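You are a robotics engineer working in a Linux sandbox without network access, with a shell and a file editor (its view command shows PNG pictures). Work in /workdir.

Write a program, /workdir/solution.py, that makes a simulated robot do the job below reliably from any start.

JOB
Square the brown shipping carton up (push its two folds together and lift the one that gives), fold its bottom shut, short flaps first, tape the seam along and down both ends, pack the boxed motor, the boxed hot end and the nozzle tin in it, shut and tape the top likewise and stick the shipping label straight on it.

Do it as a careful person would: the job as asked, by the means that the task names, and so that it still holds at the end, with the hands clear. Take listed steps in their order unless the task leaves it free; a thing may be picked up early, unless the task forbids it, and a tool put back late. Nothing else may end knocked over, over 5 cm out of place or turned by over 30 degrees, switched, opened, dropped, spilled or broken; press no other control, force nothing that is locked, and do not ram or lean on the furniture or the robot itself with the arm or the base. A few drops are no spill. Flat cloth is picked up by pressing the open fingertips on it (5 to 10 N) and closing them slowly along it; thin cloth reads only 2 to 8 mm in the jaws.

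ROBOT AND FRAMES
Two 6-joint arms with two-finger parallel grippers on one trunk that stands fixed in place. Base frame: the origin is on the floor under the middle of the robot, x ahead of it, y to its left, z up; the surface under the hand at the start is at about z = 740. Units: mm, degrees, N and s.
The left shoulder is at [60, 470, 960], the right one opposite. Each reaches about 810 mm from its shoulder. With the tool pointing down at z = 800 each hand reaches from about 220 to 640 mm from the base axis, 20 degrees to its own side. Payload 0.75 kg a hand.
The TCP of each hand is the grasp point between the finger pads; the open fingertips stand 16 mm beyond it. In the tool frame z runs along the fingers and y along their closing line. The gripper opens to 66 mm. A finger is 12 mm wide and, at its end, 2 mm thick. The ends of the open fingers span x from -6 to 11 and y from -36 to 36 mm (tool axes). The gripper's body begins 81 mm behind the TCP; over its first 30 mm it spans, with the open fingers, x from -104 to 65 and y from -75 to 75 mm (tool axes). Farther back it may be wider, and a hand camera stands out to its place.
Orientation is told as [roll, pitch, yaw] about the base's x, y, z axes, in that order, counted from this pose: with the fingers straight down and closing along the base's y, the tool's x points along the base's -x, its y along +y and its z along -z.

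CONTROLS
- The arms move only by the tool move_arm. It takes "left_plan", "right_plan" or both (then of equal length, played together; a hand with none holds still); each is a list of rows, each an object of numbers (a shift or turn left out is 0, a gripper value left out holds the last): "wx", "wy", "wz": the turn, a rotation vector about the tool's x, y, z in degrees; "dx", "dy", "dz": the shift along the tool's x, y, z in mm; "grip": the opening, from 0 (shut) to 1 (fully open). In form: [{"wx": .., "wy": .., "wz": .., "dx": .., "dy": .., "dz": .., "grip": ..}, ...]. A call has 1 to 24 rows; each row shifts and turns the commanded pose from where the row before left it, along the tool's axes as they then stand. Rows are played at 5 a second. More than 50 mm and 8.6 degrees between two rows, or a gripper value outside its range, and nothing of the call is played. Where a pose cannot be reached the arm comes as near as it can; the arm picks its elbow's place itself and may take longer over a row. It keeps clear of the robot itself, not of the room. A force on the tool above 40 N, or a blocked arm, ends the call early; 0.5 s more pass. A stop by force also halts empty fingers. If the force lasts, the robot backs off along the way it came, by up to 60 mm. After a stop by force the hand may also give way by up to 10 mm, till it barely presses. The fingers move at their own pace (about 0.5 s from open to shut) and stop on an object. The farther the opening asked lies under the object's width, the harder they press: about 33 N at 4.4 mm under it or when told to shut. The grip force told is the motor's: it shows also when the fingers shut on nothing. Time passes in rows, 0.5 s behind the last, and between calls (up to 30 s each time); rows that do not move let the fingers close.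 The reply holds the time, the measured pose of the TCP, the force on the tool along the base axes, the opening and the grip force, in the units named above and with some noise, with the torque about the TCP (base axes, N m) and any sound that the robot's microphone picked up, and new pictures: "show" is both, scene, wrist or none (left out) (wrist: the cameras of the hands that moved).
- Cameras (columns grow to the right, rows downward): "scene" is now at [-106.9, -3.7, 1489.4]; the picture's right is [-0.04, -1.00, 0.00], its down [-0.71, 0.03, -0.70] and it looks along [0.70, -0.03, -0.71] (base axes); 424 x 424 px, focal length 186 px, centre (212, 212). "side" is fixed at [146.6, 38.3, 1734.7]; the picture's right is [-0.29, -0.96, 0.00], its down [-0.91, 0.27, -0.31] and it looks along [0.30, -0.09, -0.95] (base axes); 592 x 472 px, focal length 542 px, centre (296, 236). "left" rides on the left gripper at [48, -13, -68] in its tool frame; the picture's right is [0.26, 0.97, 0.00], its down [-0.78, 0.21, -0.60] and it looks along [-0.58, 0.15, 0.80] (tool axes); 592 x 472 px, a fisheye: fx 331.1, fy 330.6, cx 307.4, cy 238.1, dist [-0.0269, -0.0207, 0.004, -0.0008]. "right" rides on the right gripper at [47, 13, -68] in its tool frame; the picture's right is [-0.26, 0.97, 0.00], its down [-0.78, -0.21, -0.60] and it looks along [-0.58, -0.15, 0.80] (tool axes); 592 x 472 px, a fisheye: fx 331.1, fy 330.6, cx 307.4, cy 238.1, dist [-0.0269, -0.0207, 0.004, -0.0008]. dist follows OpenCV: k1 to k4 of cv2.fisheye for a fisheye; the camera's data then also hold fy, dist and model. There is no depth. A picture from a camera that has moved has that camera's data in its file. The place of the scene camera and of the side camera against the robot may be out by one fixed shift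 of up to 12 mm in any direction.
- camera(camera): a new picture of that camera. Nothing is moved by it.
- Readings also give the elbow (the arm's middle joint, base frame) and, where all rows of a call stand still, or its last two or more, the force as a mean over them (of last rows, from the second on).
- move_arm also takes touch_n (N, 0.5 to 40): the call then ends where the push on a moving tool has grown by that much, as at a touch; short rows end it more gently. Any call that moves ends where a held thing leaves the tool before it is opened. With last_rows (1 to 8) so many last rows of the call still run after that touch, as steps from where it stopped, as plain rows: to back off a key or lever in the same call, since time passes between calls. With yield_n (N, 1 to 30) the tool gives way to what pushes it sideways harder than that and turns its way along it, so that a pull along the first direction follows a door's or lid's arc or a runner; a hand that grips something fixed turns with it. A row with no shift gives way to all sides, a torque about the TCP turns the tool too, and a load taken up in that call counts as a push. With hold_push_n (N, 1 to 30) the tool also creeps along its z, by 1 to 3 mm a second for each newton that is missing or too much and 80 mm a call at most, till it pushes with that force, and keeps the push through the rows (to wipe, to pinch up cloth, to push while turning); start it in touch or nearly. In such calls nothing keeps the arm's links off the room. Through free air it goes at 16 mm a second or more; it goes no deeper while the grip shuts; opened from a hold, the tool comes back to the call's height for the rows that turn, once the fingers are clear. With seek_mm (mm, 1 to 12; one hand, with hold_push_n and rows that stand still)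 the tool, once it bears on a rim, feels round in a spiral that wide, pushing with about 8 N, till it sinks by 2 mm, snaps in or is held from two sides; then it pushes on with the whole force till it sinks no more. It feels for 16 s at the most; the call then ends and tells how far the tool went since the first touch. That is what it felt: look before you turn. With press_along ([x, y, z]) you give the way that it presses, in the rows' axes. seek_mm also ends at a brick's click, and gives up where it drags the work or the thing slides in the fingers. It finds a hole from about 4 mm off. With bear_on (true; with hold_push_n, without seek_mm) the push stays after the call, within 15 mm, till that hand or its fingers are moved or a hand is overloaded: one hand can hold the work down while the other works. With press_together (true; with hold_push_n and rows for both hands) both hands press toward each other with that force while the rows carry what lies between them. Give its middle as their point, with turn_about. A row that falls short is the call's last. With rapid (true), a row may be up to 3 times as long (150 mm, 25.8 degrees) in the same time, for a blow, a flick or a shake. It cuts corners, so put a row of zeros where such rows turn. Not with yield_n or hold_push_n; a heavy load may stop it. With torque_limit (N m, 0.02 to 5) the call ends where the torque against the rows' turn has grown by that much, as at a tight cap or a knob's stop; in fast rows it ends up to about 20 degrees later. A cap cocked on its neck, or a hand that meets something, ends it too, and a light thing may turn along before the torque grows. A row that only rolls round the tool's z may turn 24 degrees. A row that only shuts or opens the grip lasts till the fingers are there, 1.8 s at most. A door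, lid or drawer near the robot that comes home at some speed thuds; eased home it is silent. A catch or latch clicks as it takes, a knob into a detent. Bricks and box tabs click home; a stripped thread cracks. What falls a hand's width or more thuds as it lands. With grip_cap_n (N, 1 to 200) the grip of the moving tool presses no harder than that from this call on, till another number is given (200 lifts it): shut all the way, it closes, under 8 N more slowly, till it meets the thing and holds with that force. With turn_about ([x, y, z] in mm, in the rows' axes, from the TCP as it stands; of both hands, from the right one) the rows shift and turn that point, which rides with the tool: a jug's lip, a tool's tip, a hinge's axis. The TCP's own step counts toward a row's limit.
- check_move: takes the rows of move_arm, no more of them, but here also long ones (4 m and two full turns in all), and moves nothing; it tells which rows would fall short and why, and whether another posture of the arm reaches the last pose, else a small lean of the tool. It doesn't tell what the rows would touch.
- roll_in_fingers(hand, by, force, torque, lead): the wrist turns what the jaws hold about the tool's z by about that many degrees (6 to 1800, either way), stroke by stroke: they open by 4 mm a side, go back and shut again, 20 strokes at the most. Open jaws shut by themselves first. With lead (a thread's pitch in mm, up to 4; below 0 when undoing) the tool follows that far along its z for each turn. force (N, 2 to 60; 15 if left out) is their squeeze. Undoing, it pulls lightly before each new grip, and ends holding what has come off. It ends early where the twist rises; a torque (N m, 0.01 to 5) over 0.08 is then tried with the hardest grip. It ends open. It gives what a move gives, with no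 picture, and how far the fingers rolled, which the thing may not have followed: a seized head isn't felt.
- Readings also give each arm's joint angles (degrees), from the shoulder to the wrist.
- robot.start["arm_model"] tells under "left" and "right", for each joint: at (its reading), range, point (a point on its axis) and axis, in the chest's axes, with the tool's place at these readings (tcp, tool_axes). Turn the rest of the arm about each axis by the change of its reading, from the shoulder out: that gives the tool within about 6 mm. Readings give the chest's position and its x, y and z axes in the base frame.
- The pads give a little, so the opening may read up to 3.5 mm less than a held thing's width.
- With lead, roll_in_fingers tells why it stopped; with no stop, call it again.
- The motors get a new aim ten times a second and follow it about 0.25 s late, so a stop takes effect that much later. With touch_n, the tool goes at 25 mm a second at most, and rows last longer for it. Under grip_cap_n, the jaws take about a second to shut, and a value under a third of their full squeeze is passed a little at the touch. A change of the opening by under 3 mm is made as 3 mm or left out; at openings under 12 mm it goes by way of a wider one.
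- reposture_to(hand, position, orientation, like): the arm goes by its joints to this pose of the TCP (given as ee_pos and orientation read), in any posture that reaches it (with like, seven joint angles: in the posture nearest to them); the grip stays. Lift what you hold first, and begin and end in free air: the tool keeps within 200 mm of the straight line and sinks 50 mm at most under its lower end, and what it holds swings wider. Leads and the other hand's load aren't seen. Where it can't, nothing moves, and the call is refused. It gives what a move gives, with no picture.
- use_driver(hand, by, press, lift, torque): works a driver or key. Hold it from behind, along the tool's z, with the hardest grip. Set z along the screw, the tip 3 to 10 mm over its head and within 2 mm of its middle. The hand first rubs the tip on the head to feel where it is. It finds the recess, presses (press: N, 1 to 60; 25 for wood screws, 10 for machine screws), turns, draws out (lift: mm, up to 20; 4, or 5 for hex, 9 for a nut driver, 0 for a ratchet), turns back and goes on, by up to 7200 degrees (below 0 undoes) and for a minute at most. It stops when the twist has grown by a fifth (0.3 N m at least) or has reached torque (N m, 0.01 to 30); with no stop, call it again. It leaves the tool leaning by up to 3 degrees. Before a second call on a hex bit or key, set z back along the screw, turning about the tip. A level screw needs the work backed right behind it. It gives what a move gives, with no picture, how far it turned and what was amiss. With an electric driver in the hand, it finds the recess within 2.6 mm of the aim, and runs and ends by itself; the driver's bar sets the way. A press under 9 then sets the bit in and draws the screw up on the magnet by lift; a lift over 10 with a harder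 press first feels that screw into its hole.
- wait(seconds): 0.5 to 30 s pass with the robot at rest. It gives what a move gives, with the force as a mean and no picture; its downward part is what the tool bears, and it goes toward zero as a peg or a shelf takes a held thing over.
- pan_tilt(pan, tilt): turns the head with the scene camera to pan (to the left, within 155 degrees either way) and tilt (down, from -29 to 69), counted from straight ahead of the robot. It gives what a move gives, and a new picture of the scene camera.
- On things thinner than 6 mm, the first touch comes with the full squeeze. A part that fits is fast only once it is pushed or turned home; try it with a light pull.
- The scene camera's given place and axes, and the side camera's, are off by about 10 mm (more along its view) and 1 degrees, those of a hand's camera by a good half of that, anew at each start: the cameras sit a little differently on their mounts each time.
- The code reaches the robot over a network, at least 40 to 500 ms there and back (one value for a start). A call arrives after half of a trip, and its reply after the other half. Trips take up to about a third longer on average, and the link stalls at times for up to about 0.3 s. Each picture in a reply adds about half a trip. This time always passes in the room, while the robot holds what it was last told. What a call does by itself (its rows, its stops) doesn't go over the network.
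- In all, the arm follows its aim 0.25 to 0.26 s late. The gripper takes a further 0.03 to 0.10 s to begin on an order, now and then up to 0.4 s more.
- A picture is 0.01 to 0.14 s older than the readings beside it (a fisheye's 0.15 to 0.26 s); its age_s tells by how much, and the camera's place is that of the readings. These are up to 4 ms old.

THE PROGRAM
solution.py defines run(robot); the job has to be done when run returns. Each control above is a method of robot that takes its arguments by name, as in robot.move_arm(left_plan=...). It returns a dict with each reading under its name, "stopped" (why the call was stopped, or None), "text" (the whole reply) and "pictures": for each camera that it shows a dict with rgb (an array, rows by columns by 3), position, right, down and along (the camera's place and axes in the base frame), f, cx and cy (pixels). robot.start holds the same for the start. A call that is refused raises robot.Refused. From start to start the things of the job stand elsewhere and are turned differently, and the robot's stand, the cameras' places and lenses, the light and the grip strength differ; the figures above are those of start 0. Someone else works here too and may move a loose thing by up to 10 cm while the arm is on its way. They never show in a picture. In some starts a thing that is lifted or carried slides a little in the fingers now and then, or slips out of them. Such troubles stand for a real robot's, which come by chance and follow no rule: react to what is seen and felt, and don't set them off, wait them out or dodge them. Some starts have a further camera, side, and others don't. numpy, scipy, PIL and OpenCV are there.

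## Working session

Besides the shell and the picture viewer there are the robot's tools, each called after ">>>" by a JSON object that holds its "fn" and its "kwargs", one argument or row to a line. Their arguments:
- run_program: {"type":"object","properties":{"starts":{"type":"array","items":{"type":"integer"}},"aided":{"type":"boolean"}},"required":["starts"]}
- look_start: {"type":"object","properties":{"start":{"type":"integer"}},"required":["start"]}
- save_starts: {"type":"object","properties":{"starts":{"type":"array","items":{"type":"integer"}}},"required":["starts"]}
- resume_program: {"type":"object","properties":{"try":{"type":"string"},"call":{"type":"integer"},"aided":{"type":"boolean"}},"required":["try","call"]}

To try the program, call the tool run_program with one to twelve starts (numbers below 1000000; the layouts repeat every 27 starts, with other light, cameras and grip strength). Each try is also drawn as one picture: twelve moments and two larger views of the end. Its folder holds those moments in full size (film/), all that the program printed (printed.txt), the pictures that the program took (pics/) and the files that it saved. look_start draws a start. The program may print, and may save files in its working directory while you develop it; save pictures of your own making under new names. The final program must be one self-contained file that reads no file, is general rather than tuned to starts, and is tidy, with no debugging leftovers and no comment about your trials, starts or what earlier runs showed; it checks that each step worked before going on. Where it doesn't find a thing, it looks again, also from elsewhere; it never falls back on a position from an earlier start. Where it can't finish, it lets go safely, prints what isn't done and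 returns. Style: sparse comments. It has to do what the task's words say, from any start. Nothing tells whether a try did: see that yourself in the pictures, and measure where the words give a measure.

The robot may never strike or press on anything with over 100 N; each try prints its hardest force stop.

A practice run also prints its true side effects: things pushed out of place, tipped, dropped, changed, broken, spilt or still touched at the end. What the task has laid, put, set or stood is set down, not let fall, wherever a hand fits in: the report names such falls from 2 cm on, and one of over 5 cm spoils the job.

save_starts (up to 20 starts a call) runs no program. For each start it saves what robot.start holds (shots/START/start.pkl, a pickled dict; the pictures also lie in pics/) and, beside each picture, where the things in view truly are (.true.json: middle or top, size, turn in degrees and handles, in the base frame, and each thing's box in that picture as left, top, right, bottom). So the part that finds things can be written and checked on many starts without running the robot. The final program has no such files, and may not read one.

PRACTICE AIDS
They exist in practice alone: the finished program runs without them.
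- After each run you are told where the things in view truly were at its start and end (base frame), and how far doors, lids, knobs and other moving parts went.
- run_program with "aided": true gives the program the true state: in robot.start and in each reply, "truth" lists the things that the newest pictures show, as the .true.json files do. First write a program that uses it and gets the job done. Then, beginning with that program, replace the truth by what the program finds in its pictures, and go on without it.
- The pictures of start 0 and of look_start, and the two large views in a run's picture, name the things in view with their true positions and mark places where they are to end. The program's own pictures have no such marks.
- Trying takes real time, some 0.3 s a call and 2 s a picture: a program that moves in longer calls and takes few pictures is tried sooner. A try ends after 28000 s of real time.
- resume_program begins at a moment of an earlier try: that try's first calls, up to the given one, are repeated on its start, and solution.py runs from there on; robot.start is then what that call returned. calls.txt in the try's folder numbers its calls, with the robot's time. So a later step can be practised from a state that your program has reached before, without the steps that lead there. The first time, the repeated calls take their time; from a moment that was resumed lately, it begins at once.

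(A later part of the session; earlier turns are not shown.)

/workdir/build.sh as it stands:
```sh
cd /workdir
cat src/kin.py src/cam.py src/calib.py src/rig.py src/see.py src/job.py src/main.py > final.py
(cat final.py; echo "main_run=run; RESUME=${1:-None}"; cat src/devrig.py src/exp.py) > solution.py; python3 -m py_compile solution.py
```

```bash
cd /workdir && cat src/see.py; cat src/devrig.py; sh build.sh; grep -n "truth" solution.py
```

```text
# ---------------------------------------------------------------- finding things

BENCH, BOARD, CARD = 740.0, 14.0, 3.5
HANDLE, ROLL, ROLLER = A(48, 0, 43), A(130.5, 26.5, 67), A(234, -33.5, 43)


class Place(NamedTuple):
    """Where a thing stands: a point, its turn, the angles of its hinges and how well it matched the pictures."""
    p: np.ndarray
    yaw: float
    angles: tuple = ()
    match: float = 0.0

    @property
    def along(self):
        return heading(self.yaw)

    @property
    def across(self):
        return heading(self.yaw + 90)

    def at(self, s, t, z=0.0):
        return self.p + s * self.along + t * self.across + z * Z

    def near(self, other, mm, degrees):
        return norm((self.p - other.p)[:2]) < mm and abs(wrap(self.yaw - other.yaw)) < degrees


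def vantage(hand, target, far, tilt):
    """A pose from which the hand's camera sees the target past the fingers."""
    azimuth = atan2(target[1] - 470 * SIDE[hand], target[0] - 60)
    R = aim(azimuth, tilt)
    return Pose(target - far * aim(azimuth, tilt + 21)[:, 2] - R @ A(47, -13 * SIDE[hand], -68), R)


class Edges:
    """A picture's edges, sorted by direction."""

    def __init__(self, view):
        self.view, self.maps = view, {}
        light = np.log(view.rgb.astype(np.float32) + 15)
        grey = light.mean(2, keepdims=True)
        image = cv2.GaussianBlur(grey, (0, 0), 0.9)[..., None] + 2 * cv2.GaussianBlur(light - grey, (0, 0), 1.5)
        gx, gy = (cv2.Sobel(image, cv2.CV_32F, *order) / 8 for order in ((1, 0), (0, 1)))
        xx, xy, yy = (gx * gx).mean(2), (gx * gy).mean(2), (gy * gy).mean(2)
        angle, power = 0.5 * np.arctan2(2 * xy, xx - yy), np.hypot(2 * xy, xx - yy)
        rows, cols = np.indices(power.shape, dtype=np.float32)
        strength = power / (power + 2 * np.median(power[view.mask > 0]) + 3e-5)
        for k in (-1, 1):
            strength *= power >= cv2.remap(power, cols + k * np.cos(angle), rows + k * np.sin(angle), cv2.INTER_LINEAR)
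        self.sorted = [strength * np.exp(-(wrap(np.degrees(angle) + 90 - 15 * k, 180) / 18) ** 2) for k in range(12)]
        self.clear = cv2.erode(view.mask, np.ones((7, 7)), borderValue=0) > 0

    def support(self, P, T, slack):
        """How well edges through the points P along T agree with the picture; 0 where it can't tell."""
        px = self.view.project(P)
        d = self.view.project(P + T) - px
        blur = int(slack * self.view.f[0] / norm(P.reshape(-1, 3).mean(0) - self.view.p))
        if blur not in self.maps:
            disc = cv2.getStructuringElement(cv2.MORPH_ELLIPSE, (2 * (blur // 2) + 1,) * 2)
            sigma = 0.9 + 0.5 * blur
            maps = [cv2.GaussianBlur(cv2.dilate(m, disc), (0, 0), sigma) * max(1, 2.5 * sigma / len(disc)) for m in self.sorted]
            self.maps[blur] = (np.minimum(maps, 1) - 0.2) * self.clear
        maps = self.maps[blur]
        k = np.rint(atan2(d[..., 1], d[..., 0]) / 15).astype(int) % 12
        (u, c), (v, r) = (np.modf(np.clip(px[..., i], 0, maps.shape[2 - i] - 2)) for i in (0, 1))
        c, r = c.astype(int), r.astype(int)
        return ((maps[k, r, c] * (1 - u) + maps[k, r, c + 1] * u) * (1 - v)
                + (maps[k, r + 1, c] * (1 - u) + maps[k, r + 1, c + 1] * u) * v)


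class Shape:
    """Points on the edges of blocks (a corner and three sides each) and of level rings (middle and radius)."""

    def __init__(self, blocks=(), rings=(), spacing=6):
        self.blocks, P, T = np.array(blocks).reshape(-1, 4, 3), [], []
        for corner, *sides in self.blocks:
            for k, side in enumerate(sides):
                n = int(norm(side) / spacing + 0.3)
                starts = corner + np.array([0 * side, sides[k - 1], sides[k - 2], sides[k - 1] + sides[k - 2]])
                P.append((starts + (np.arange(n)[:, None, None] + 0.5) / max(n, 1) * side).reshape(-1, 3))
                T.append(np.tile(unit(side), (4 * n, 1)))
        for middle, radius in rings:
            spokes = np.array([heading(a) for a in np.arange(0, 360, 40 * spacing / radius)])
            P.append(middle + radius * spokes)
            T.append(np.cross(Z, spokes))
        self.P, self.T, self.spacing = np.vstack(P), np.vstack(T), spacing

    def seen_from(self, eye):
        inverse, pad = np.linalg.inv(self.blocks[:, 1:]), 0.05 / np.linalg.norm(self.blocks[:, None, 1:], axis=-1)
        u, d = (self.P - self.blocks[:, :1]) @ inverse, (eye - self.P) @ inverse + 1e-9
        t0, t1 = (pad - u) / d, (1 - pad - u) / d
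        free = ~(np.maximum(np.minimum(t0, t1).max(-1), 0) < np.maximum(t0, t1).min(-1)).any(0)
        return self.P[free], self.T[free]


def cuboid(length, width, low, high, middle=0.0):
    return A(middle - length / 2, -width / 2, low), length * X, width * Y, (high - low) * Z


def tube(skew, upper, lower):
    """The carton about its middle, with the flaps' angles at either end in the order front, right, back, left."""
    slant, corner, blocks = heading(skew), -110 * X - 75 * heading(skew), []
    for k, (way, length, half) in enumerate(((X, 220, 50.5), (slant, 150, 46.5), (-X, 220, 50.5), (-slant, 150, 46.5))):
        out = np.cross(way, Z)
        blocks.append((corner - half * Z, length * way, CARD * out, 2 * half * Z))
        for up, f in ((Z, upper[k]), (-Z, lower[k])):
            face = out * cos(f) + up * sin(f)
            blocks.append((corner + half * up + 2 * way + CARD / 2 * (out - face), (length - 4) * way, CARD * face,
                           75.8 * (up * cos(f) - out * sin(f))))
        corner = corner + length * way
    return np.array(blocks)


def raised(blocks, z):
    return Shape(blocks + np.array([z * Z, 0 * Z, 0 * Z, 0 * Z]), spacing=14)


def lying(skew, far=0):
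    return raised(tube(skew, [0] * 4, [far] * 4) @ rot(X, 90).T, CARD + 75 * sin(skew))


def on_side(skew):
    return lying(skew, 90)


def upside_down(skew, *flaps):
    return raised(tube(skew, flaps, [0] * 4), 126.3)


def upright(skew, *flaps):
    return raised(tube(skew, flaps, [90] * 4), 52.3)


def agreement(pictures, shape, about, places):
    """The pictures' support for the shape at each of the places (x, y, z, yaw), and the number of points judged."""
    total, count = np.zeros(len(places)), 0
    turns = Rot.from_euler('z', places[:, 3:], degrees=True).as_matrix().transpose(0, 2, 1)
    for edges, slack in pictures:
        P, T = shape.seen_from((edges.view.p - about[:3]) @ rot(Z, about[3]))
        step = 1 + len(P) * len(places) // 600000
        votes = edges.support(P[::step] @ turns + places[:, None, :3], T[::step] @ turns, slack)
        total, count = total + step * votes.sum(1), count + step * np.count_nonzero(votes[0])
    return total, count


def explained(pictures, shape, x):
    """How much of the pictures' edges the shape accounts for at the place x, counting edges that coincide only once."""
    total, W = 0, rot(Z, x[3])
    for edges, slack in pictures:
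        P, T = shape.seen_from((edges.view.p - x[:3]) @ W)
        P, T = P @ W.T + x[:3], T @ W.T
        px, ends = ((edges.view.project(Q) @ (1, 1j)).astype(np.complex64) for Q in (P, P + shape.spacing * T))
        length = np.abs(ends - px) + 1e-3
        way = (ends - px) / length
        offset = (px[:, None] - px) * way.conj()
        alike = (np.abs((way[:, None] * way.conj()).imag) < 0.25) * np.clip(1.4 - np.abs(offset.imag) / 4, 0, 1)
        crowd = (alike * np.maximum(0, 1 - np.abs(offset.real) / length)).sum(1)
        total += edges.support(P, T, slack) @ (length / crowd)
    return total


def locate(views, model, guess, mm, degrees, hinges=(), rise=0):
    """Fits the model to the pictures within mm and degrees of the guess; hinges gives the range of each angle."""
    edges = [Edges(view) for view in views]

    def grid(x, step, n, m):
        spin = min(degrees / m, step * 57 / size)
        axes = [np.arange(-k, k + 1) * d for k, d in ((n, step), (n, step), (int(rise > 0 and n < 3), step), (m * (degrees > 0), spin))]
        return x + np.stack(np.meshgrid(*axes, indexing='ij'), -1).reshape(-1, 4)

    def refine(x, angles, steps):
        for step in steps:
            pictures, places = [(e, step) for e in edges], grid(x, step, 2, 2)
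            x = places[agreement(pictures, model(*angles), x, places)[0].argmax()]
            for k, (low, high) in enumerate(hinges):
                fine = step * (1.3 if k else 0.6)
                tries = np.arange(low, high + 0.1, fine) if step > 2 else np.unique(np.clip(angles[k] + fine * np.arange(-2, 3), low, high))
                places = x[None] if k else grid(x, step, 1, 1)
                shapes = [model(*angles[:k], a, *angles[k + 1:]) for a in tries]
                scores = np.array([[explained(pictures, s, x)] if k else agreement(pictures, s, x, places)[0] for s in shapes])
                i, j = np.unravel_index(scores.argmax(), scores.shape)
                x, angles = places[j], (*angles[:k], float(tries[i]), *angles[k + 1:])
        score, count = agreement([(e, 1) for e in edges], model(*angles), x, x[None])
        return score[0], count, x, angles

    shape, x = model(*guess.angles), np.append(guess.p, guess.yaw)
    size = np.linalg.norm(shape.P[:, :2], axis=1).mean()
    coarse = np.clip(norm(views[0].p - guess.p) / 50, 2.5, 7)
    places = grid(x, coarse, max(3, int(mm / coarse)), max(1, int(degrees * size / 57 / coarse)))
    scores, found = agreement([(e, coarse) for e in edges], shape, x, places)[0], []
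    for _ in range(5):
        best = places[scores.argmax()]
        scores[np.linalg.norm((places - best) * A(1, 1, 1, size / 57), axis=1) < 15] = -np.inf
        found.append(refine(best, guess.angles, (3, 1.5)))
    score, count, x, angles = refine(*max(found, key=lambda f: f[0])[2:], (2.5, 1.2, 0.6, 0.3))
    return Place(x[:3], x[3], angles, score / max(count, 0.25 * len(shape.P)) + 0.2)


def gun_shape():
    return Shape([cuboid(137, 21, 28, 58, 2)], [(ROLL, 54), (ROLL, 37.5), (ROLLER + 25.5 * Z, 11.5)])


def held_gun_shape():
    """The gun about the place of the grip, with the jaws' closing line as z."""
    blocks = [cuboid(137, 21, 28, 58, 2), (A(93, -11, 19), 75 * X, 75 * Y, 48 * Z), (ROLLER - A(11, 5, 25.5), 22 * X, 10 * Y, 51 * Z)]
    shape, W = Shape(blocks, [(ROLL, 54), (ROLL, 37.5), (ROLL - 48 * Z, 54)]), rot(X, 90)
    shape.blocks[:, 0] -= HANDLE
    shape.blocks, shape.P, shape.T = shape.blocks @ W, (shape.P - HANDLE) @ W, shape.T @ W
    return shape


def label_shape():
    return Shape([cuboid(114, 76, -0.3, 0.2)])


class Good(NamedTuple):
    name: str
    size: tuple
    colour: tuple
    spot: float
    lean: float
    roll: float

    def shape(self):
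        length, width, height = self.size
        return Shape([cuboid(length, width, 0, height)]) if length > width else Shape(rings=[(height * Z, width / 2)])


def patch(middle, along, across, step=2):
    """A grid of points about the middle, reaching as far as the two vectors either way."""
    a, b = (np.linspace(-1, 1, int(2 * norm(v) / step) + 1) for v in (along, across))
    return middle + a[:, None, None] * along + b[:, None] * across


def spot_good(views, good, middle, reach):
    """Finds one of the goods by its colour, then by its edges."""
    P = patch(middle + good.size[2] * Z, 1.3 * reach * X, reach * Y)
    light = np.log(views[0].sample(P).astype(np.float32) + 15)
    seen = views[0].sample(P, views[0].mask) > 250
    like = (light - np.median(light[seen], axis=0)) @ A(*good.colour) * seen
    like = cv2.GaussianBlur(cv2.blur(like, (21, 21)) - 0.8 * cv2.blur(like, (55, 55)), (0, 0), 4)
    found = []
    for _ in range(2):
        best = P[np.unravel_index(like.argmax(), like.shape)]
        if like.max() > 0.1 and not any(f.match > 0.5 for f in found):
            found.append(locate(views, good.shape, Place(best - good.size[2] * Z, -80), 28, 90 * (good.size[0] > good.size[1])))
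        like[np.linalg.norm(P - best, axis=-1) < 60] = 0
    return max(found, key=lambda f: f.match, default=Place(middle, 0))


import pickle, os, time
np.set_printoptions(precision=2,suppress=True,linewidth=150)
_print=print
def print(*a,**k):
    if 'dry' in os.getcwd() or (a and str(a[0])[:4] in('FAIL','cpu','Not ','The ')): _print(*[str(x)[:130] for x in a],**k)
    with open('log.txt','a') as f: _print(*a,**k,file=f)
class Counter:
    def __init__(s, robot): s.r=robot; s.n=0; s.start=robot.start; s.Refused=robot.Refused; s.truth=robot.start.get('truth',[]); s.T={}
    def __getattr__(s, k):
        f=getattr(s.r,k)
        def g(**kw):
            r=f(**kw); s.n+=1
            if 'truth' in r: s.truth=r['truth']
            if r.get('stopped'): print('STOP',s.n,r['stopped'][:95])
            if k=='reposture_to' and s.n>2: print('  resync',s.n,kw['hand'])
            for l in r.get('text','').split('\n'):
                if k!='camera' and l.strip() and not l.startswith(('clock','left_','right_','left joints','right joints','chest','head','stopped')) and 'png' not in l: print('  TEXT',s.n,l[:170])
            return r
        return g
def freeze(v):
    if isinstance(v,dict): return {k:freeze(x) for k,x in v.items()}
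    if isinstance(v,(Pose,Place)): return ('@',type(v).__name__,tuple(v))
    return ('@',v.__name__,None) if callable(v) else v
def thaw(v):
    if isinstance(v,dict): return {k:thaw(x) for k,x in v.items()}
    if isinstance(v,tuple) and len(v)==3 and isinstance(v[0],str) and v[0]=='@': return globals()[v[1]](*v[2]) if v[2] else globals()[v[1]]
    return v
def dev(robot, cls=None):
    c=Counter(robot); b=(cls or Rig).__new__(cls or Rig)
    if RESUME:
        b.__init__(c); st=pickle.load(open(f'/workdir/runs/{RESUME[0]}/mark_{RESUME[1]}.pkl','rb')); b.__dict__.update(thaw(st)); b.robot=c; c.n=RESUME[1]
        return b
    b.__init__(c); b.take_command(*HANDS,within=0)
    f='/workdir/cal/%d_%d.pkl'%tuple(np.round(robot.start['pictures']['scene']['f']*A(10,0)+A(0,robot.start['head pan, tilt'][1]*10)))
    if os.path.exists(f):
        b.zero,b.mount,b.scene_error,b.masks=pickle.load(open(f,'rb'))
        for h in HANDS: b.goal[h]=b.goal[h]+b.zero[h]
    else:
        b.survey(); pickle.dump((b.zero,b.mount,b.scene_error,b.masks),open('cal_'+os.path.basename(f),'wb'))
    b.park(*HANDS)
    return b
def mark(b,name):
    print('MARK',name,b.robot.n)
    d={k:v for k,v in b.__dict__.items() if k!='robot'}; d['reply']={k:v for k,v in b.reply.items() if k!='pictures'}
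    pickle.dump(freeze(d),open(f'mark_{b.robot.n}.pkl','wb'))
def truth(b):
    return {t['name'].replace('brown shipping carton', 'c').replace(' flap', ''): t for t in b.robot.truth}
def fmt(v,d=0): return '['+' '.join(f'{x:.{d}f}' for x in v)+']'
def rep(b,*hands):
    for h in hands or HANDS:
        p,R=b.pose(h); a=b.aimed(h)
        print(f"#{b.robot.n} {h[0]} at{fmt(p)} e{fmt(p-a.p)}{fmt(rotvec(R@a.R.T))} F{fmt(b.reply[h+'_contact_force'])} q{fmt(b.joints(h))} w{b.width(h)}")
def carton(b):
    T = truth(b)
    known=[T[n]['now'] if n!='c back wall' else 180-T[n]['now'] for n in ('c left wall','c right wall','c back wall') if n in T]
    a=known[0] if known else 88
    P,Q,U,V=[],[],[],[]
    l,h,w=np.eye(3); s=l*cos(a)+w*sin(a); m=l*sin(a)-w*cos(a)
    for n,p,ax,e in (('front',-75*s-1.75*w,l,50.5),('back',75*s+1.75*w,-l,50.5),('left',-110*l-1.75*m,-s,47),('right',110*l+1.75*m,s,47)):
        t=T.get('c' if n=='front' else f'c {n} wall')
        if t: P.append(p); Q.append(t['centre'])
        if t and n in('left','back'): U.append(-h); V.append(t['axis'])
        for end,k in (('top',1),('bottom',-1)):
            t=T.get(f'c {n} {end}')
            if t: P.append(p+k*e*h); Q.append(t['pivot']); U.append(k*ax); V.append(t['axis'])
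    if 'c inside' in T: P.append(-75*s+74.5*w-44.5*h); Q.append(T['c inside']['top'])
    P,Q=np.array(P),np.array(Q)
    R=Rot.align_vectors(np.vstack([Q-Q.mean(0),100*np.array(V)]),np.vstack([P-P.mean(0),100*np.array(U)]))[0].as_matrix()
    return Q.mean(0)-R@P.mean(0),R[:,0],R[:,2],R[:,1],a
def st(b,tag='',*names):
    T = truth(b)
    o = ' '.join(f"{''.join(w[0] for w in n.split()[1:])}={t['now']:.0f}" for n, t in sorted(T.items()) if 'now' in t and abs(t['now'])>1.5 and 'wall' not in n)
    try:
        c,l,w,h,a=carton(b); o+=f" a={a:.0f} c{fmt(c)} l{atan2(l[1],l[0]):.0f}/{l[2]*57:.0f} hz{h[2]:.2f}"
    except Exception: o+=' ?'
    for n in names:
        if n in T: o += f" | {n[-6:]} {fmt(T[n].get('centre', T[n].get('top')))} y{T[n].get('yaw')} t{T[n].get('tilt')}"
    print(' T',tag,o)
_locate=locate; DEV=[]
def locate(views,model,guess,*a,**k):
    t=time.process_time(); f=_locate(views,model,guess,*a,**k); b=DEV[0]
    pickle.dump(([(v.pic,v.p,v.R,v.mask) for v in views],model.__name__,tuple(guess),a,k,tuple(f),b.robot.truth),open(f'loc_{b.robot.n}.pkl','wb'))
    print(f'#{b.robot.n} SEE {model.__name__[:7]} {fmt(f.p)} {f.yaw:.0f} {fmt(f.angles)} m{f.match:.2f}',end='')
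    if guess.angles and b.robot.truth: st(b)
    else: print()
    return f
def trace(b,*hands):
    go=type(b).go
    def g(s,**k):
        r=go(s,**k); hs=[h for h in hands if h in k]
        if hs: rep(s,*hs)
        if 'gun' in hands and 'right' in k: gunstate(s)
        st(s,s.robot.n); return r
    type(b).go=g
LOG=[]; _play=Rig.play
def play(s,paths,**k):
    import traceback
    who=[f.name for f in traceback.extract_stack() if f.name not in('go','both','move','play','g')][-1]
    _play(s,paths,**k)
    for h,p in paths.items(): LOG.append((who,h,s.goal[h],s.way[h],s.trim[h],s.joints(h),sum(np.array_equal(q,p[-1]) for q in p),s.force(h)))
Rig.play=play
def run(robot):
    b=dev(robot,globals().get('Job')); DEV.append(b)
    try: exp(b)
    except Exception as e:
        import traceback; print('FAIL',repr(e),[f'{f.name}:{f.lineno}' for f in traceback.extract_tb(e.__traceback__)][1:])
    finally: mark(b,'end'); pickle.dump(LOG,open('log.pkl','wb')); print('cpu',round(time.process_time()))
def snap(b,*cams):
    for c in cams or ('side',): b.robot.camera(camera=c)
def gunstate(b):
    T=truth(b); g=T.get('red tape gun')
    if not g or not g.get('handles'): return print(' gun ?')
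    p,R=b.pose('right'); h=A(*g['handles'][0]); v=A(*g['centre'])-h
    G=Rot.align_vectors([unit(v),-R[:,1]],[unit(A(93.7,16.6,0)),Y],weights=[1000,1])[0].as_matrix()
    P=h+G@A(234,-33.5,0); u=v@R; o=f" gun t{atan2(u[2],u[0]):.0f} sk{atan2(u[1],np.hypot(u[0],u[2]))+10:.0f} reach{fmt((P-p-R@PIVOT)@G)} F{fmt(b.force('right'))} q3={b.joints('right')[2]:.0f}"
    try:
        c,l,w,hh,a=carton(b); l=heading(b.carton.yaw+wrap(atan2(l[1],l[0])-b.carton.yaw,180)); o+=f" swz{fmt(np.array([-l,np.cross(Z,l),Z])@(P-c-54*Z))}"
    except Exception: pass
    print(o,end='')
1350:    def __init__(s, robot): s.r=robot; s.n=0; s.start=robot.start; s.Refused=robot.Refused; s.truth=robot.start.get('truth',[]); s.T={}
1355:            if 'truth' in r: s.truth=r['truth']
1388:def truth(b):
1389:    return {t['name'].replace('brown shipping carton', 'c').replace(' flap', ''): t for t in b.robot.truth}
1396:    T = truth(b)
1413:    T = truth(b)
1424:    pickle.dump(([(v.pic,v.p,v.R,v.mask) for v in views],model.__name__,tuple(guess),a,k,tuple(f),b.robot.truth),open(f'loc_{b.robot.n}.pkl','wb'))
1426:    if guess.angles and b.robot.truth: st(b)
1453:    T=truth(b); g=T.get('red tape gun')
```

>>> {"fn": "run_program", "kwargs": {
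  "starts": [1,8,10,11,12,13,14,15,17,18,19,21],
  "aided": true
}}

```text
start 1: the program crashed; ended at 87 s after 29 calls; force stops 0; side effects: none; picture: runs/098_start1/film.png
truly, at the start (base frame, mm): boxed motor middle [514.0, 315.0, 775.0], turned -84.0 degrees; brown shipping carton inside top [369.0, 76.0, 818.0], turned -96.0 degrees; boxed hot end middle [422.0, 313.0, 769.0], turned -93.0 degrees; nozzle tin middle [332.0, 306.0, 766.0], turned -89.0 degrees; shipping label middle [439.0, -452.0, 829.0], turned -79.0 degrees; brown shipping carton back bottom flap middle [309.0, -68.0, 751.0], turned to 0.0 degrees (shut 90.0, open 0.0); brown shipping carton back wall middle [398.0, -78.0, 751.0], turned to 178.0 degrees (shut 90.0, open 0.0); brown shipping carton front bottom flap middle [325.0, 81.0, 742.0], turned to 0.0 degrees (shut 90.0, open 0.0); brown shipping carton back top flap middle [486.0, -87.0, 751.0], turned to 0.0 degrees (shut 90.0, open 0.0); brown shipping carton left bottom flap middle [332.0, 115.0, 748.0], turned to 0.0 degrees (shut 90.0, open 0.0); brown shipping carton left wall middle [417.0, 106.0, 748.0], turned to 2.0 degrees (shut 90.0, open 0.0); brown shipping carton front top flap middle [502.0, 62.0, 742.0], turned to 0.0 degrees (shut 90.0, open 0.0); brown shipping carton left top flap middle [501.0, 98.0, 748.0], turned to 0.0 degrees (shut 90.0, open 0.0); red tape gun middle [471.0, -294.0, 783.0], turned 13.0 degrees; order board middle [424.0, 313.0, 747.0], turned -89.0 degrees; packing tool board middle [490.0, -373.0, 747.0], turned -79.0 degrees
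truly, at the end (base frame, mm): boxed motor middle [514.0, 315.0, 775.0], turned -84.0 degrees; brown shipping carton inside top [472.0, 90.0, 818.0], turned -92.0 degrees; boxed hot end middle [422.0, 313.0, 769.0], turned -93.0 degrees; nozzle tin middle [332.0, 306.0, 766.0], turned -89.0 degrees; shipping label middle [439.0, -452.0, 829.0], turned -79.0 degrees; brown shipping carton left bottom flap middle [432.0, 126.0, 748.0], turned to 0.0 degrees (shut 90.0, open 0.0); brown shipping carton back bottom flap middle [423.0, -59.0, 751.0], turned to 0.0 degrees (shut 90.0, open 0.0); brown shipping carton front bottom flap middle [427.0, 91.0, 742.0], turned to 0.1 degrees (shut 90.0, open 0.0); red tape gun middle [471.0, -294.0, 783.0], turned 13.0 degrees; order board middle [424.0, 313.0, 747.0], turned -89.0 degrees; brown shipping carton back wall middle [511.0, -62.0, 751.0], turned to 178.0 degrees (shut 90.0, open 0.0); brown shipping carton left wall middle [517.0, 123.0, 748.0], turned to 2.0 degrees (shut 90.0, open 0.0); brown shipping carton back top flap middle [600.0, -64.0, 751.0], turned to 0.0 degrees (shut 90.0, open 0.0); brown shipping carton left top flap middle [602.0, 121.0, 748.0], turned to 0.0 degrees (shut 90.0, open 0.0); brown shipping carton front top flap middle [605.0, 85.0, 742.0], turned to 0.0 degrees (shut 90.0, open 0.0); packing tool board middle [490.0, -373.0, 747.0], turned -79.0 degrees
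truly, parts that move: brown shipping carton back bottom flap turns from 90 (shut) to 0 (open) degrees: 0 at the start, 0 to 0 on the way, 0 at the end; brown shipping carton back wall turns from 90 (shut) to 0 (open) degrees: 178 at the start, 178 to 178 on the way, 178 at the end; brown shipping carton front bottom flap turns from 90 (shut) to 0 (open) degrees: 0 at the start, 0 to 0.1 on the way, 0.1 at the end; brown shipping carton back top flap turns from 90 (shut) to 0 (open) degrees: 0 at the start, 0 to 0 on the way, 0 at the end; brown shipping carton left bottom flap turns from 90 (shut) to 0 (open) degrees: 0 at the start, 0 to 0 on the way, 0 at the end; brown shipping carton left wall turns from 90 (shut) to 0 (open) degrees: 2 at the start, 2 to 2 on the way, 2 at the end; brown shipping carton front top flap turns from 90 (shut) to 0 (open) degrees: 0 at the start, 0 to 0 on the way, 0 at the end; brown shipping carton left top flap turns from 90 (shut) to 0 (open) degrees: 0 at the start, 0 to 0 on the way, 0 at the end
Traceback (most recent call last):
  File "solution.py", line 1485, in run
    try: main_run(Counter(robot))
         ~~~~~~~~^^^^^^^^^^^^^^^^
  File "solution.py", line 1331, in run
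    steps[0][1]()
    ~~~~~~~~~~~^^
  File "solution.py", line 1465, in g
    r=f(s,*a); after(s,*a); return r
  File "solution.py", line 961, in square_up
    self.repeat(self.open_tube, lambda: self.model is upside_down, 4)
    ~~~~~~~~~~~^^^^^^^^^^^^^^^^^^^^^^^^^^^^^^^^^^^^^^^^^^^^^^^^^^^^^^
  File "solution.py", line 795, in repeat
    step()
    ~~~~^^
  File "solution.py", line 1465, in g
    r=f(s,*a); after(s,*a); return r
  File "solution.py", line 906, in open_tube
    self.repeat(self.slide_flat, lambda: self.carton.near(FLAT, 15, 5))
    ~~~~~~~~~~~^^^^^^^^^^^^^^^^^^^^^^^^^^^^^^^^^^^^^^^^^^^^^^^^^^^^^^^^
  File "solution.py", line 795, in repeat
    step()
    ~~~~^^
  File "solution.py", line 1465, in g
    r=f(s,*a); after(s,*a); return r
               ~~~~~^^^^^^
  File "solution.py", line 1474, in <lambda>
    for _n in ('survey','slide_flat','open_tube','square_up','fold_shut','tape_seam','lay_down','turn_over','pack_goods'): wrapm(_n,lambda s,n=_n:mark(s,n))
                                                                                                                                                  ~~~~^^^^^
  File "solution.py", line 1387, in mark
    pickle.dump(freeze(d),open(f'mark_{b.robot.n}.pkl','wb'))
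    ~~~~~~~~~~~^^^^^^^^^^^^^^^^^^^^^^^^^^^^^^^^^^^^^^^^^^^^^^
_pickle.PicklingError: Can't pickle <class '<run_path>.View'>: import of module '<run_path>' failed

During handling of the above exception, another exception occurred:

Traceback (most recent call last):
  File "solution.py", line 1486, in run
    finally: mark(DEV[0],'end'); pickle.dump(LOG,open('log.pkl','wb')); print('cpu',round(time.process_time()))
             ~~~~^^^^^^^^^^^^^^
  File "solution.py", line 1387, in mark
    pickle.dump(freeze(d),open(f'mark_{b.robot.n}.pkl','wb'))
    ~~~~~~~~~~~^^^^^^^^^^^^^^^^^^^^^^^^^^^^^^^^^^^^^^^^^^^^^^
_pickle.PicklingError: Can't pickle <class '<run_path>.View'>: import of module '<run_path>' failed

start 8: the program crashed; ended at 87 s after 29 calls; force stops 0; side effects: none; picture: runs/098_start8/film.png
truly, at the start (base frame, mm): brown shipping carton middle [424.0, 63.0, 742.0], turned -89.0 degrees; boxed motor middle [571.0, 329.0, 775.0], turned -93.0 degrees; brown shipping carton inside top [379.0, 62.0, 818.0], turned -89.0 degrees; boxed hot end middle [480.0, 343.0, 769.0], turned -102.0 degrees; nozzle tin middle [390.0, 352.0, 766.0], turned -98.0 degrees; shipping label middle [432.0, -454.0, 829.0], turned -81.0 degrees; brown shipping carton back bottom flap middle [337.0, -89.0, 751.0], turned to 0.0 degrees (shut 90.0, open 0.0); brown shipping carton back wall middle [426.0, -87.0, 751.0], turned to 178.0 degrees (shut 90.0, open 0.0); brown shipping carton front bottom flap middle [335.0, 61.0, 742.0], turned to 0.0 degrees (shut 90.0, open 0.0); brown shipping carton left bottom flap middle [338.0, 96.0, 748.0], turned to 0.0 degrees (shut 90.0, open 0.0); brown shipping carton back top flap middle [515.0, -86.0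, 751.0], turned to 0.0 degrees (shut 90.0, open 0.0); brown shipping carton left wall middle [423.0, 98.0, 748.0], turned to 2.0 degrees (shut 90.0, open 0.0); brown shipping carton front top flap middle [513.0, 64.0, 742.0], turned to 0.0 degrees (shut 90.0, open 0.0); brown shipping carton left top flap middle [508.0, 99.0, 748.0], turned to 0.0 degrees (shut 90.0, open 0.0); red tape gun middle [471.0, -297.0, 783.0], turned 11.0 degrees; order board middle [482.0, 342.0, 747.0], turned -98.0 degrees
truly, at the end (base frame, mm): boxed motor middle [571.0, 329.0, 775.0], turned -93.0 degrees; brown shipping carton inside top [477.0, 87.0, 818.0], turned -89.0 degrees; boxed hot end middle [480.0, 343.0, 769.0], turned -102.0 degrees; nozzle tin middle [390.0, 352.0, 766.0], turned -98.0 degrees; shipping label middle [432.0, -454.0, 829.0], turned -81.0 degrees; brown shipping carton left bottom flap middle [436.0, 121.0, 748.0], turned to 0.0 degrees (shut 90.0, open 0.0); brown shipping carton back bottom flap middle [434.0, -64.0, 751.0], turned to 0.0 degrees (shut 90.0, open 0.0); brown shipping carton front bottom flap middle [433.0, 86.0, 742.0], turned to 0.1 degrees (shut 90.0, open 0.0); red tape gun middle [471.0, -297.0, 783.0], turned 11.0 degrees; brown shipping carton left wall middle [521.0, 122.0, 748.0], turned to 2.0 degrees (shut 90.0, open 0.0); brown shipping carton back wall middle [523.0, -63.0, 751.0], turned to 178.0 degrees (shut 90.0, open 0.0); order board middle [482.0, 342.0, 747.0], turned -98.0 degrees; brown shipping carton left top flap middle [606.0, 123.0, 748.0], turned to 0.0 degrees (shut 90.0, open 0.0); brown shipping carton back top flap middle [612.0, -62.0, 751.0], turned to 0.0 degrees (shut 90.0, open 0.0); brown shipping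 carton front top flap middle [611.0, 88.0, 742.0], turned to 0.0 degrees (shut 90.0, open 0.0); packing tool board middle [486.0, -377.0, 747.0], turned -81.0 degrees
truly, parts that move: brown shipping carton back bottom flap turns from 90 (shut) to 0 (open) degrees: 0 at the start, 0 to 0 on the way, 0 at the end; brown shipping carton back wall turns from 90 (shut) to 0 (open) degrees: 178 at the start, 178 to 178 on the way, 178 at the end; brown shipping carton front bottom flap turns from 90 (shut) to 0 (open) degrees: 0 at the start, 0 to 0.1 on the way, 0.1 at the end; brown shipping carton left bottom flap turns from 90 (shut) to 0 (open) degrees: 0 at the start, 0 to 0 on the way, 0 at the end; brown shipping carton back top flap turns from 90 (shut) to 0 (open) degrees: 0 at the start, 0 to 0 on the way, 0 at the end; brown shipping carton left wall turns from 90 (shut) to 0 (open) degrees: 2 at the start, 2 to 2 on the way, 2 at the end; brown shipping carton front top flap turns from 90 (shut) to 0 (open) degrees: 0 at the start, 0 to 0 on the way, 0 at the end; brown shipping carton left top flap turns from 90 (shut) to 0 (open) degrees: 0 at the start, 0 to 0 on the way, 0 at the end
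Traceback (most recent call last):
  File "solution.py", line 1485, in run
    try: main_run(Counter(robot))
         ~~~~~~~~^^^^^^^^^^^^^^^^
  File "solution.py", line 1331, in run
    steps[0][1]()
    ~~~~~~~~~~~^^
  File "solution.py", line 1465, in g
    r=f(s,*a); after(s,*a); return r
  File "solution.py", line 961, in square_up
    self.repeat(self.open_tube, lambda: self.model is upside_down, 4)
    ~~~~~~~~~~~^^^^^^^^^^^^^^^^^^^^^^^^^^^^^^^^^^^^^^^^^^^^^^^^^^^^^^
  File "solution.py", line 795, in repeat
    step()
    ~~~~^^
  File "solution.py", line 1465, in g
    r=f(s,*a); after(s,*a); return r
  File "solution.py", line 906, in open_tube
    self.repeat(self.slide_flat, lambda: self.carton.near(FLAT, 15, 5))
    ~~~~~~~~~~~^^^^^^^^^^^^^^^^^^^^^^^^^^^^^^^^^^^^^^^^^^^^^^^^^^^^^^^^
  File "solution.py", line 795, in repeat
    step()
    ~~~~^^
  File "solution.py", line 1465, in g
    r=f(s,*a); after(s,*a); return r
               ~~~~~^^^^^^
  File "solution.py", line 1474, in <lambda>
    for _n in ('survey','slide_flat','open_tube','square_up','fold_shut','tape_seam','lay_down','turn_over','pack_goods'): wrapm(_n,lambda s,n=_n:mark(s,n))
                                                                                                                                                  ~~~~^^^^^
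  File "solution.py", line 1387, in mark
    pickle.dump(freeze(d),open(f'mark_{b.robot.n}.pkl','wb'))
    ~~~~~~~~~~~^^^^^^^^^^^^^^^^^^^^^^^^^^^^^^^^^^^^^^^^^^^^^^
_pickle.PicklingError: Can't pickle <class '<run_path>.View'>: import of module '<run_path>' failed

During handling of the above exception, another exception occurred:

Traceback (most recent call last):
  File "solution.py", line 1486, in run
    finally: mark(DEV[0],'end'); pickle.dump(LOG,open('log.pkl','wb')); print('cpu',round(time.process_time()))
             ~~~~^^^^^^^^^^^^^^
  File "solution.py", line 1387, in mark
    pickle.dump(freeze(d),open(f'mark_{b.robot.n}.pkl','wb'))
    ~~~~~~~~~~~^^^^^^^^^^^^^^^^^^^^^^^^^^^^^^^^^^^^^^^^^^^^^^
_pickle.PicklingError: Can't pickle <class '<run_path>.View'>: import of module '<run_path>' failed

start 10: the program crashed; ended at 88 s after 30 calls; force stops 0; side effects: none; picture: runs/098_start10/film.png
truly, at the start (base frame, mm): brown shipping carton middle [430.0, 92.0, 742.0], turned -75.0 degrees; boxed motor middle [515.0, 351.0, 775.0], turned -80.0 degrees; brown shipping carton inside top [387.0, 80.0, 818.0], turned -75.0 degrees; boxed hot end middle [424.0, 343.0, 769.0], turned -89.0 degrees; nozzle tin middle [334.0, 331.0, 766.0], turned -85.0 degrees; shipping label middle [419.0, -400.0, 829.0], turned -96.0 degrees; order board middle [426.0, 343.0, 747.0], turned -85.0 degrees; brown shipping carton back bottom flap middle [384.0, -76.0, 751.0], turned to 0.0 degrees (shut 90.0, open 0.0); brown shipping carton front bottom flap middle [344.0, 68.0, 742.0], turned to 0.0 degrees (shut 90.0, open 0.0); brown shipping carton left bottom flap middle [339.0, 103.0, 748.0], turned to 0.0 degrees (shut 90.0, open 0.0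); brown shipping carton left wall middle [420.0, 126.0, 748.0], turned to 2.0 degrees (shut 90.0, open 0.0); brown shipping carton back wall middle [469.0, -53.0, 751.0], turned to 178.0 degrees (shut 90.0, open 0.0); brown shipping carton left top flap middle [502.0, 148.0, 748.0], turned to 0.0 degrees (shut 90.0, open 0.0); brown shipping carton front top flap middle [515.0, 115.0, 742.0], turned to 0.0 degrees (shut 90.0, open 0.0); brown shipping carton back top flap middle [555.0, -29.0, 751.0], turned to 0.0 degrees (shut 90.0, open 0.0); red tape gun middle [497.0, -259.0, 783.0], turned -4.0 degrees
truly, at the end (base frame, mm): brown shipping carton middle [516.0, 85.0, 742.0], turned -89.0 degrees; boxed motor middle [515.0, 351.0, 775.0], turned -80.0 degrees; brown shipping carton inside top [471.0, 84.0, 818.0], turned -89.0 degrees; boxed hot end middle [424.0, 343.0, 769.0], turned -89.0 degrees; nozzle tin middle [334.0, 331.0, 766.0], turned -85.0 degrees; shipping label middle [419.0, -400.0, 829.0], turned -96.0 degrees; brown shipping carton left bottom flap middle [430.0, 118.0, 748.0], turned to 0.0 degrees (shut 90.0, open 0.0); brown shipping carton back bottom flap middle [431.0, -67.0, 751.0], turned to 0.0 degrees (shut 90.0, open 0.0); brown shipping carton front bottom flap middle [427.0, 82.0, 742.0], turned to 0.1 degrees (shut 90.0, open 0.0); red tape gun middle [497.0, -259.0, 783.0], turned -4.0 degrees; brown shipping carton left wall middle [515.0, 120.0, 748.0], turned to 2.0 degrees (shut 90.0, open 0.0); brown shipping carton back wall middle [520.0, -65.0, 751.0], turned to 178.0 degrees (shut 90.0, open 0.0); order board middle [426.0, 343.0, 747.0], turned -85.0 degrees; label feeder middle [444.0, -403.0, 791.0], turned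 -96.0 degrees; packing tool board middle [491.0, -339.0, 747.0], turned -96.0 degrees; brown shipping carton left top flap middle [600.0, 122.0, 748.0], turned to 0.0 degrees (shut 90.0, open 0.0)
truly, parts that move: brown shipping carton back bottom flap turns from 90 (shut) to 0 (open) degrees: 0 at the start, 0 to 0 on the way, 0 at the end; brown shipping carton front bottom flap turns from 90 (shut) to 0 (open) degrees: 0 at the start, 0 to 0.1 on the way, 0.1 at the end; brown shipping carton left bottom flap turns from 90 (shut) to 0 (open) degrees: 0 at the start, 0 to 0 on the way, 0 at the end; brown shipping carton left wall turns from 90 (shut) to 0 (open) degrees: 2 at the start, 2 to 2 on the way, 2 at the end; brown shipping carton back wall turns from 90 (shut) to 0 (open) degrees: 178 at the start, 178 to 178 on the way, 178 at the end; brown shipping carton left top flap turns from 90 (shut) to 0 (open) degrees: 0 at the start, 0 to 0 on the way, 0 at the end; brown shipping carton front top flap turns from 90 (shut) to 0 (open) degrees: 0 at the start, 0 to 0 on the way, 0 at the end; brown shipping carton back top flap turns from 90 (shut) to 0 (open) degrees: 0 at the start, 0 to 0 on the way, 0 at the end
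Traceback (most recent call last):
  File "solution.py", line 1485, in run
    try: main_run(Counter(robot))
         ~~~~~~~~^^^^^^^^^^^^^^^^
  File "solution.py", line 1331, in run
    steps[0][1]()
    ~~~~~~~~~~~^^
  File "solution.py", line 1465, in g
    r=f(s,*a); after(s,*a); return r
  File "solution.py", line 961, in square_up
    self.repeat(self.open_tube, lambda: self.model is upside_down, 4)
    ~~~~~~~~~~~^^^^^^^^^^^^^^^^^^^^^^^^^^^^^^^^^^^^^^^^^^^^^^^^^^^^^^
  File "solution.py", line 795, in repeat
    step()
    ~~~~^^
  File "solution.py", line 1465, in g
    r=f(s,*a); after(s,*a); return r
  File "solution.py", line 906, in open_tube
    self.repeat(self.slide_flat, lambda: self.carton.near(FLAT, 15, 5))
    ~~~~~~~~~~~^^^^^^^^^^^^^^^^^^^^^^^^^^^^^^^^^^^^^^^^^^^^^^^^^^^^^^^^
  File "solution.py", line 795, in repeat
    step()
    ~~~~^^
  File "solution.py", line 1465, in g
    r=f(s,*a); after(s,*a); return r
               ~~~~~^^^^^^
  File "solution.py", line 1474, in <lambda>
    for _n in ('survey','slide_flat','open_tube','square_up','fold_shut','tape_seam','lay_down','turn_over','pack_goods'): wrapm(_n,lambda s,n=_n:mark(s,n))
                                                                                                                                                  ~~~~^^^^^
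  File "solution.py", line 1387, in mark
    pickle.dump(freeze(d),open(f'mark_{b.robot.n}.pkl','wb'))
    ~~~~~~~~~~~^^^^^^^^^^^^^^^^^^^^^^^^^^^^^^^^^^^^^^^^^^^^^^
_pickle.PicklingError: Can't pickle <class '<run_path>.View'>: import of module '<run_path>' failed

During handling of the above exception, another exception occurred:

Traceback (most recent call last):
  File "solution.py", line 1486, in run
    finally: mark(DEV[0],'end'); pickle.dump(LOG,open('log.pkl','wb')); print('cpu',round(time.process_time()))
             ~~~~^^^^^^^^^^^^^^
  File "solution.py", line 1387, in mark
    pickle.dump(freeze(d),open(f'mark_{b.robot.n}.pkl','wb'))
    ~~~~~~~~~~~^^^^^^^^^^^^^^^^^^^^^^^^^^^^^^^^^^^^^^^^^^^^^^
_pickle.PicklingError: Can't pickle <class '<run_path>.View'>: import of module '<run_path>' failed

start 11: the program crashed; ended at 86 s after 29 calls; force stops 0; side effects: none; picture: runs/098_start11/film.png
truly, at the start (base frame, mm): boxed motor middle [554.0, 344.0, 775.0], turned -72.0 degrees; brown shipping carton inside top [429.0, 77.0, 818.0], turned -93.0 degrees; boxed hot end middle [464.0, 323.0, 769.0], turned -81.0 degrees; nozzle tin middle [377.0, 299.0, 766.0], turned -77.0 degrees; shipping label middle [433.0, -433.0, 829.0], turned -95.0 degrees; brown shipping carton back bottom flap middle [377.0, -71.0, 751.0], turned to 0.0 degrees (shut 90.0, open 0.0); brown shipping carton back wall middle [466.0, -75.0, 751.0], turned to 178.0 degrees (shut 90.0, open 0.0); brown shipping carton front bottom flap middle [385.0, 79.0, 742.0], turned to 0.0 degrees (shut 90.0, open 0.0); brown shipping carton left bottom flap middle [390.0, 114.0, 748.0], turned to 0.0 degrees (shut 90.0, open 0.0); brown shipping carton back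 top flap middle [555.0, -80.0, 751.0], turned to 0.0 degrees (shut 90.0, open 0.0); brown shipping carton left wall middle [475.0, 109.0, 748.0], turned to 2.0 degrees (shut 90.0, open 0.0); red tape gun middle [509.0, -290.0, 783.0], turned -3.0 degrees; brown shipping carton front top flap middle [562.0, 70.0, 742.0], turned to 0.0 degrees (shut 90.0, open 0.0); brown shipping carton left top flap middle [560.0, 105.0, 748.0], turned to 0.0 degrees (shut 90.0, open 0.0); order board middle [466.0, 323.0, 747.0], turned -77.0 degrees; packing tool board middle [504.0, -371.0, 747.0], turned -95.0 degrees
truly, at the end (base frame, mm): boxed motor middle [554.0, 344.0, 775.0], turned -72.0 degrees; brown shipping carton inside top [470.0, 87.0, 818.0], turned -91.0 degrees; boxed hot end middle [464.0, 323.0, 769.0], turned -81.0 degrees; nozzle tin middle [377.0, 299.0, 766.0], turned -77.0 degrees; shipping label middle [433.0, -433.0, 829.0], turned -95.0 degrees; brown shipping carton left bottom flap middle [430.0, 123.0, 748.0], turned to 0.0 degrees (shut 90.0, open 0.0); brown shipping carton back bottom flap middle [422.0, -62.0, 751.0], turned to 0.0 degrees (shut 90.0, open 0.0); brown shipping carton front bottom flap middle [425.0, 88.0, 742.0], turned to 0.1 degrees (shut 90.0, open 0.0); brown shipping carton left wall middle [515.0, 121.0, 748.0], turned to 2.0 degrees (shut 90.0, open 0.0); brown shipping carton back wall middle [511.0, -64.0, 751.0], turned to 178.0 degrees (shut 90.0, open 0.0); red tape gun middle [509.0, -290.0, 783.0], turned -3.0 degrees; order board middle [466.0, 323.0, 747.0], turned -77.0 degrees; brown shipping carton left top flap middle [600.0, 119.0, 748.0], turned to 0.0 degrees (shut 90.0, open 0.0); brown shipping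 carton back top flap middle [600.0, -66.0, 751.0], turned to 0.0 degrees (shut 90.0, open 0.0); brown shipping carton front top flap middle [603.0, 84.0, 742.0], turned to 0.0 degrees (shut 90.0, open 0.0); packing tool board middle [504.0, -371.0, 747.0], turned -95.0 degrees
truly, parts that move: brown shipping carton back bottom flap turns from 90 (shut) to 0 (open) degrees: 0 at the start, 0 to 0 on the way, 0 at the end; brown shipping carton back wall turns from 90 (shut) to 0 (open) degrees: 178 at the start, 178 to 178 on the way, 178 at the end; brown shipping carton front bottom flap turns from 90 (shut) to 0 (open) degrees: 0 at the start, 0 to 0.1 on the way, 0.1 at the end; brown shipping carton left bottom flap turns from 90 (shut) to 0 (open) degrees: 0 at the start, 0 to 0 on the way, 0 at the end; brown shipping carton back top flap turns from 90 (shut) to 0 (open) degrees: 0 at the start, 0 to 0 on the way, 0 at the end; brown shipping carton left wall turns from 90 (shut) to 0 (open) degrees: 2 at the start, 2 to 2 on the way, 2 at the end; brown shipping carton front top flap turns from 90 (shut) to 0 (open) degrees: 0 at the start, 0 to 0 on the way, 0 at the end; brown shipping carton left top flap turns from 90 (shut) to 0 (open) degrees: 0 at the start, 0 to 0 on the way, 0 at the end
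Traceback (most recent call last):
  File "solution.py", line 1485, in run
    try: main_run(Counter(robot))
         ~~~~~~~~^^^^^^^^^^^^^^^^
  File "solution.py", line 1331, in run
    steps[0][1]()
    ~~~~~~~~~~~^^
  File "solution.py", line 1465, in g
    r=f(s,*a); after(s,*a); return r
  File "solution.py", line 961, in square_up
    self.repeat(self.open_tube, lambda: self.model is upside_down, 4)
    ~~~~~~~~~~~^^^^^^^^^^^^^^^^^^^^^^^^^^^^^^^^^^^^^^^^^^^^^^^^^^^^^^
  File "solution.py", line 795, in repeat
    step()
    ~~~~^^
  File "solution.py", line 1465, in g
    r=f(s,*a); after(s,*a); return r
  File "solution.py", line 906, in open_tube
    self.repeat(self.slide_flat, lambda: self.carton.near(FLAT, 15, 5))
    ~~~~~~~~~~~^^^^^^^^^^^^^^^^^^^^^^^^^^^^^^^^^^^^^^^^^^^^^^^^^^^^^^^^
  File "solution.py", line 795, in repeat
    step()
    ~~~~^^
  File "solution.py", line 1465, in g
    r=f(s,*a); after(s,*a); return r
               ~~~~~^^^^^^
  File "solution.py", line 1474, in <lambda>
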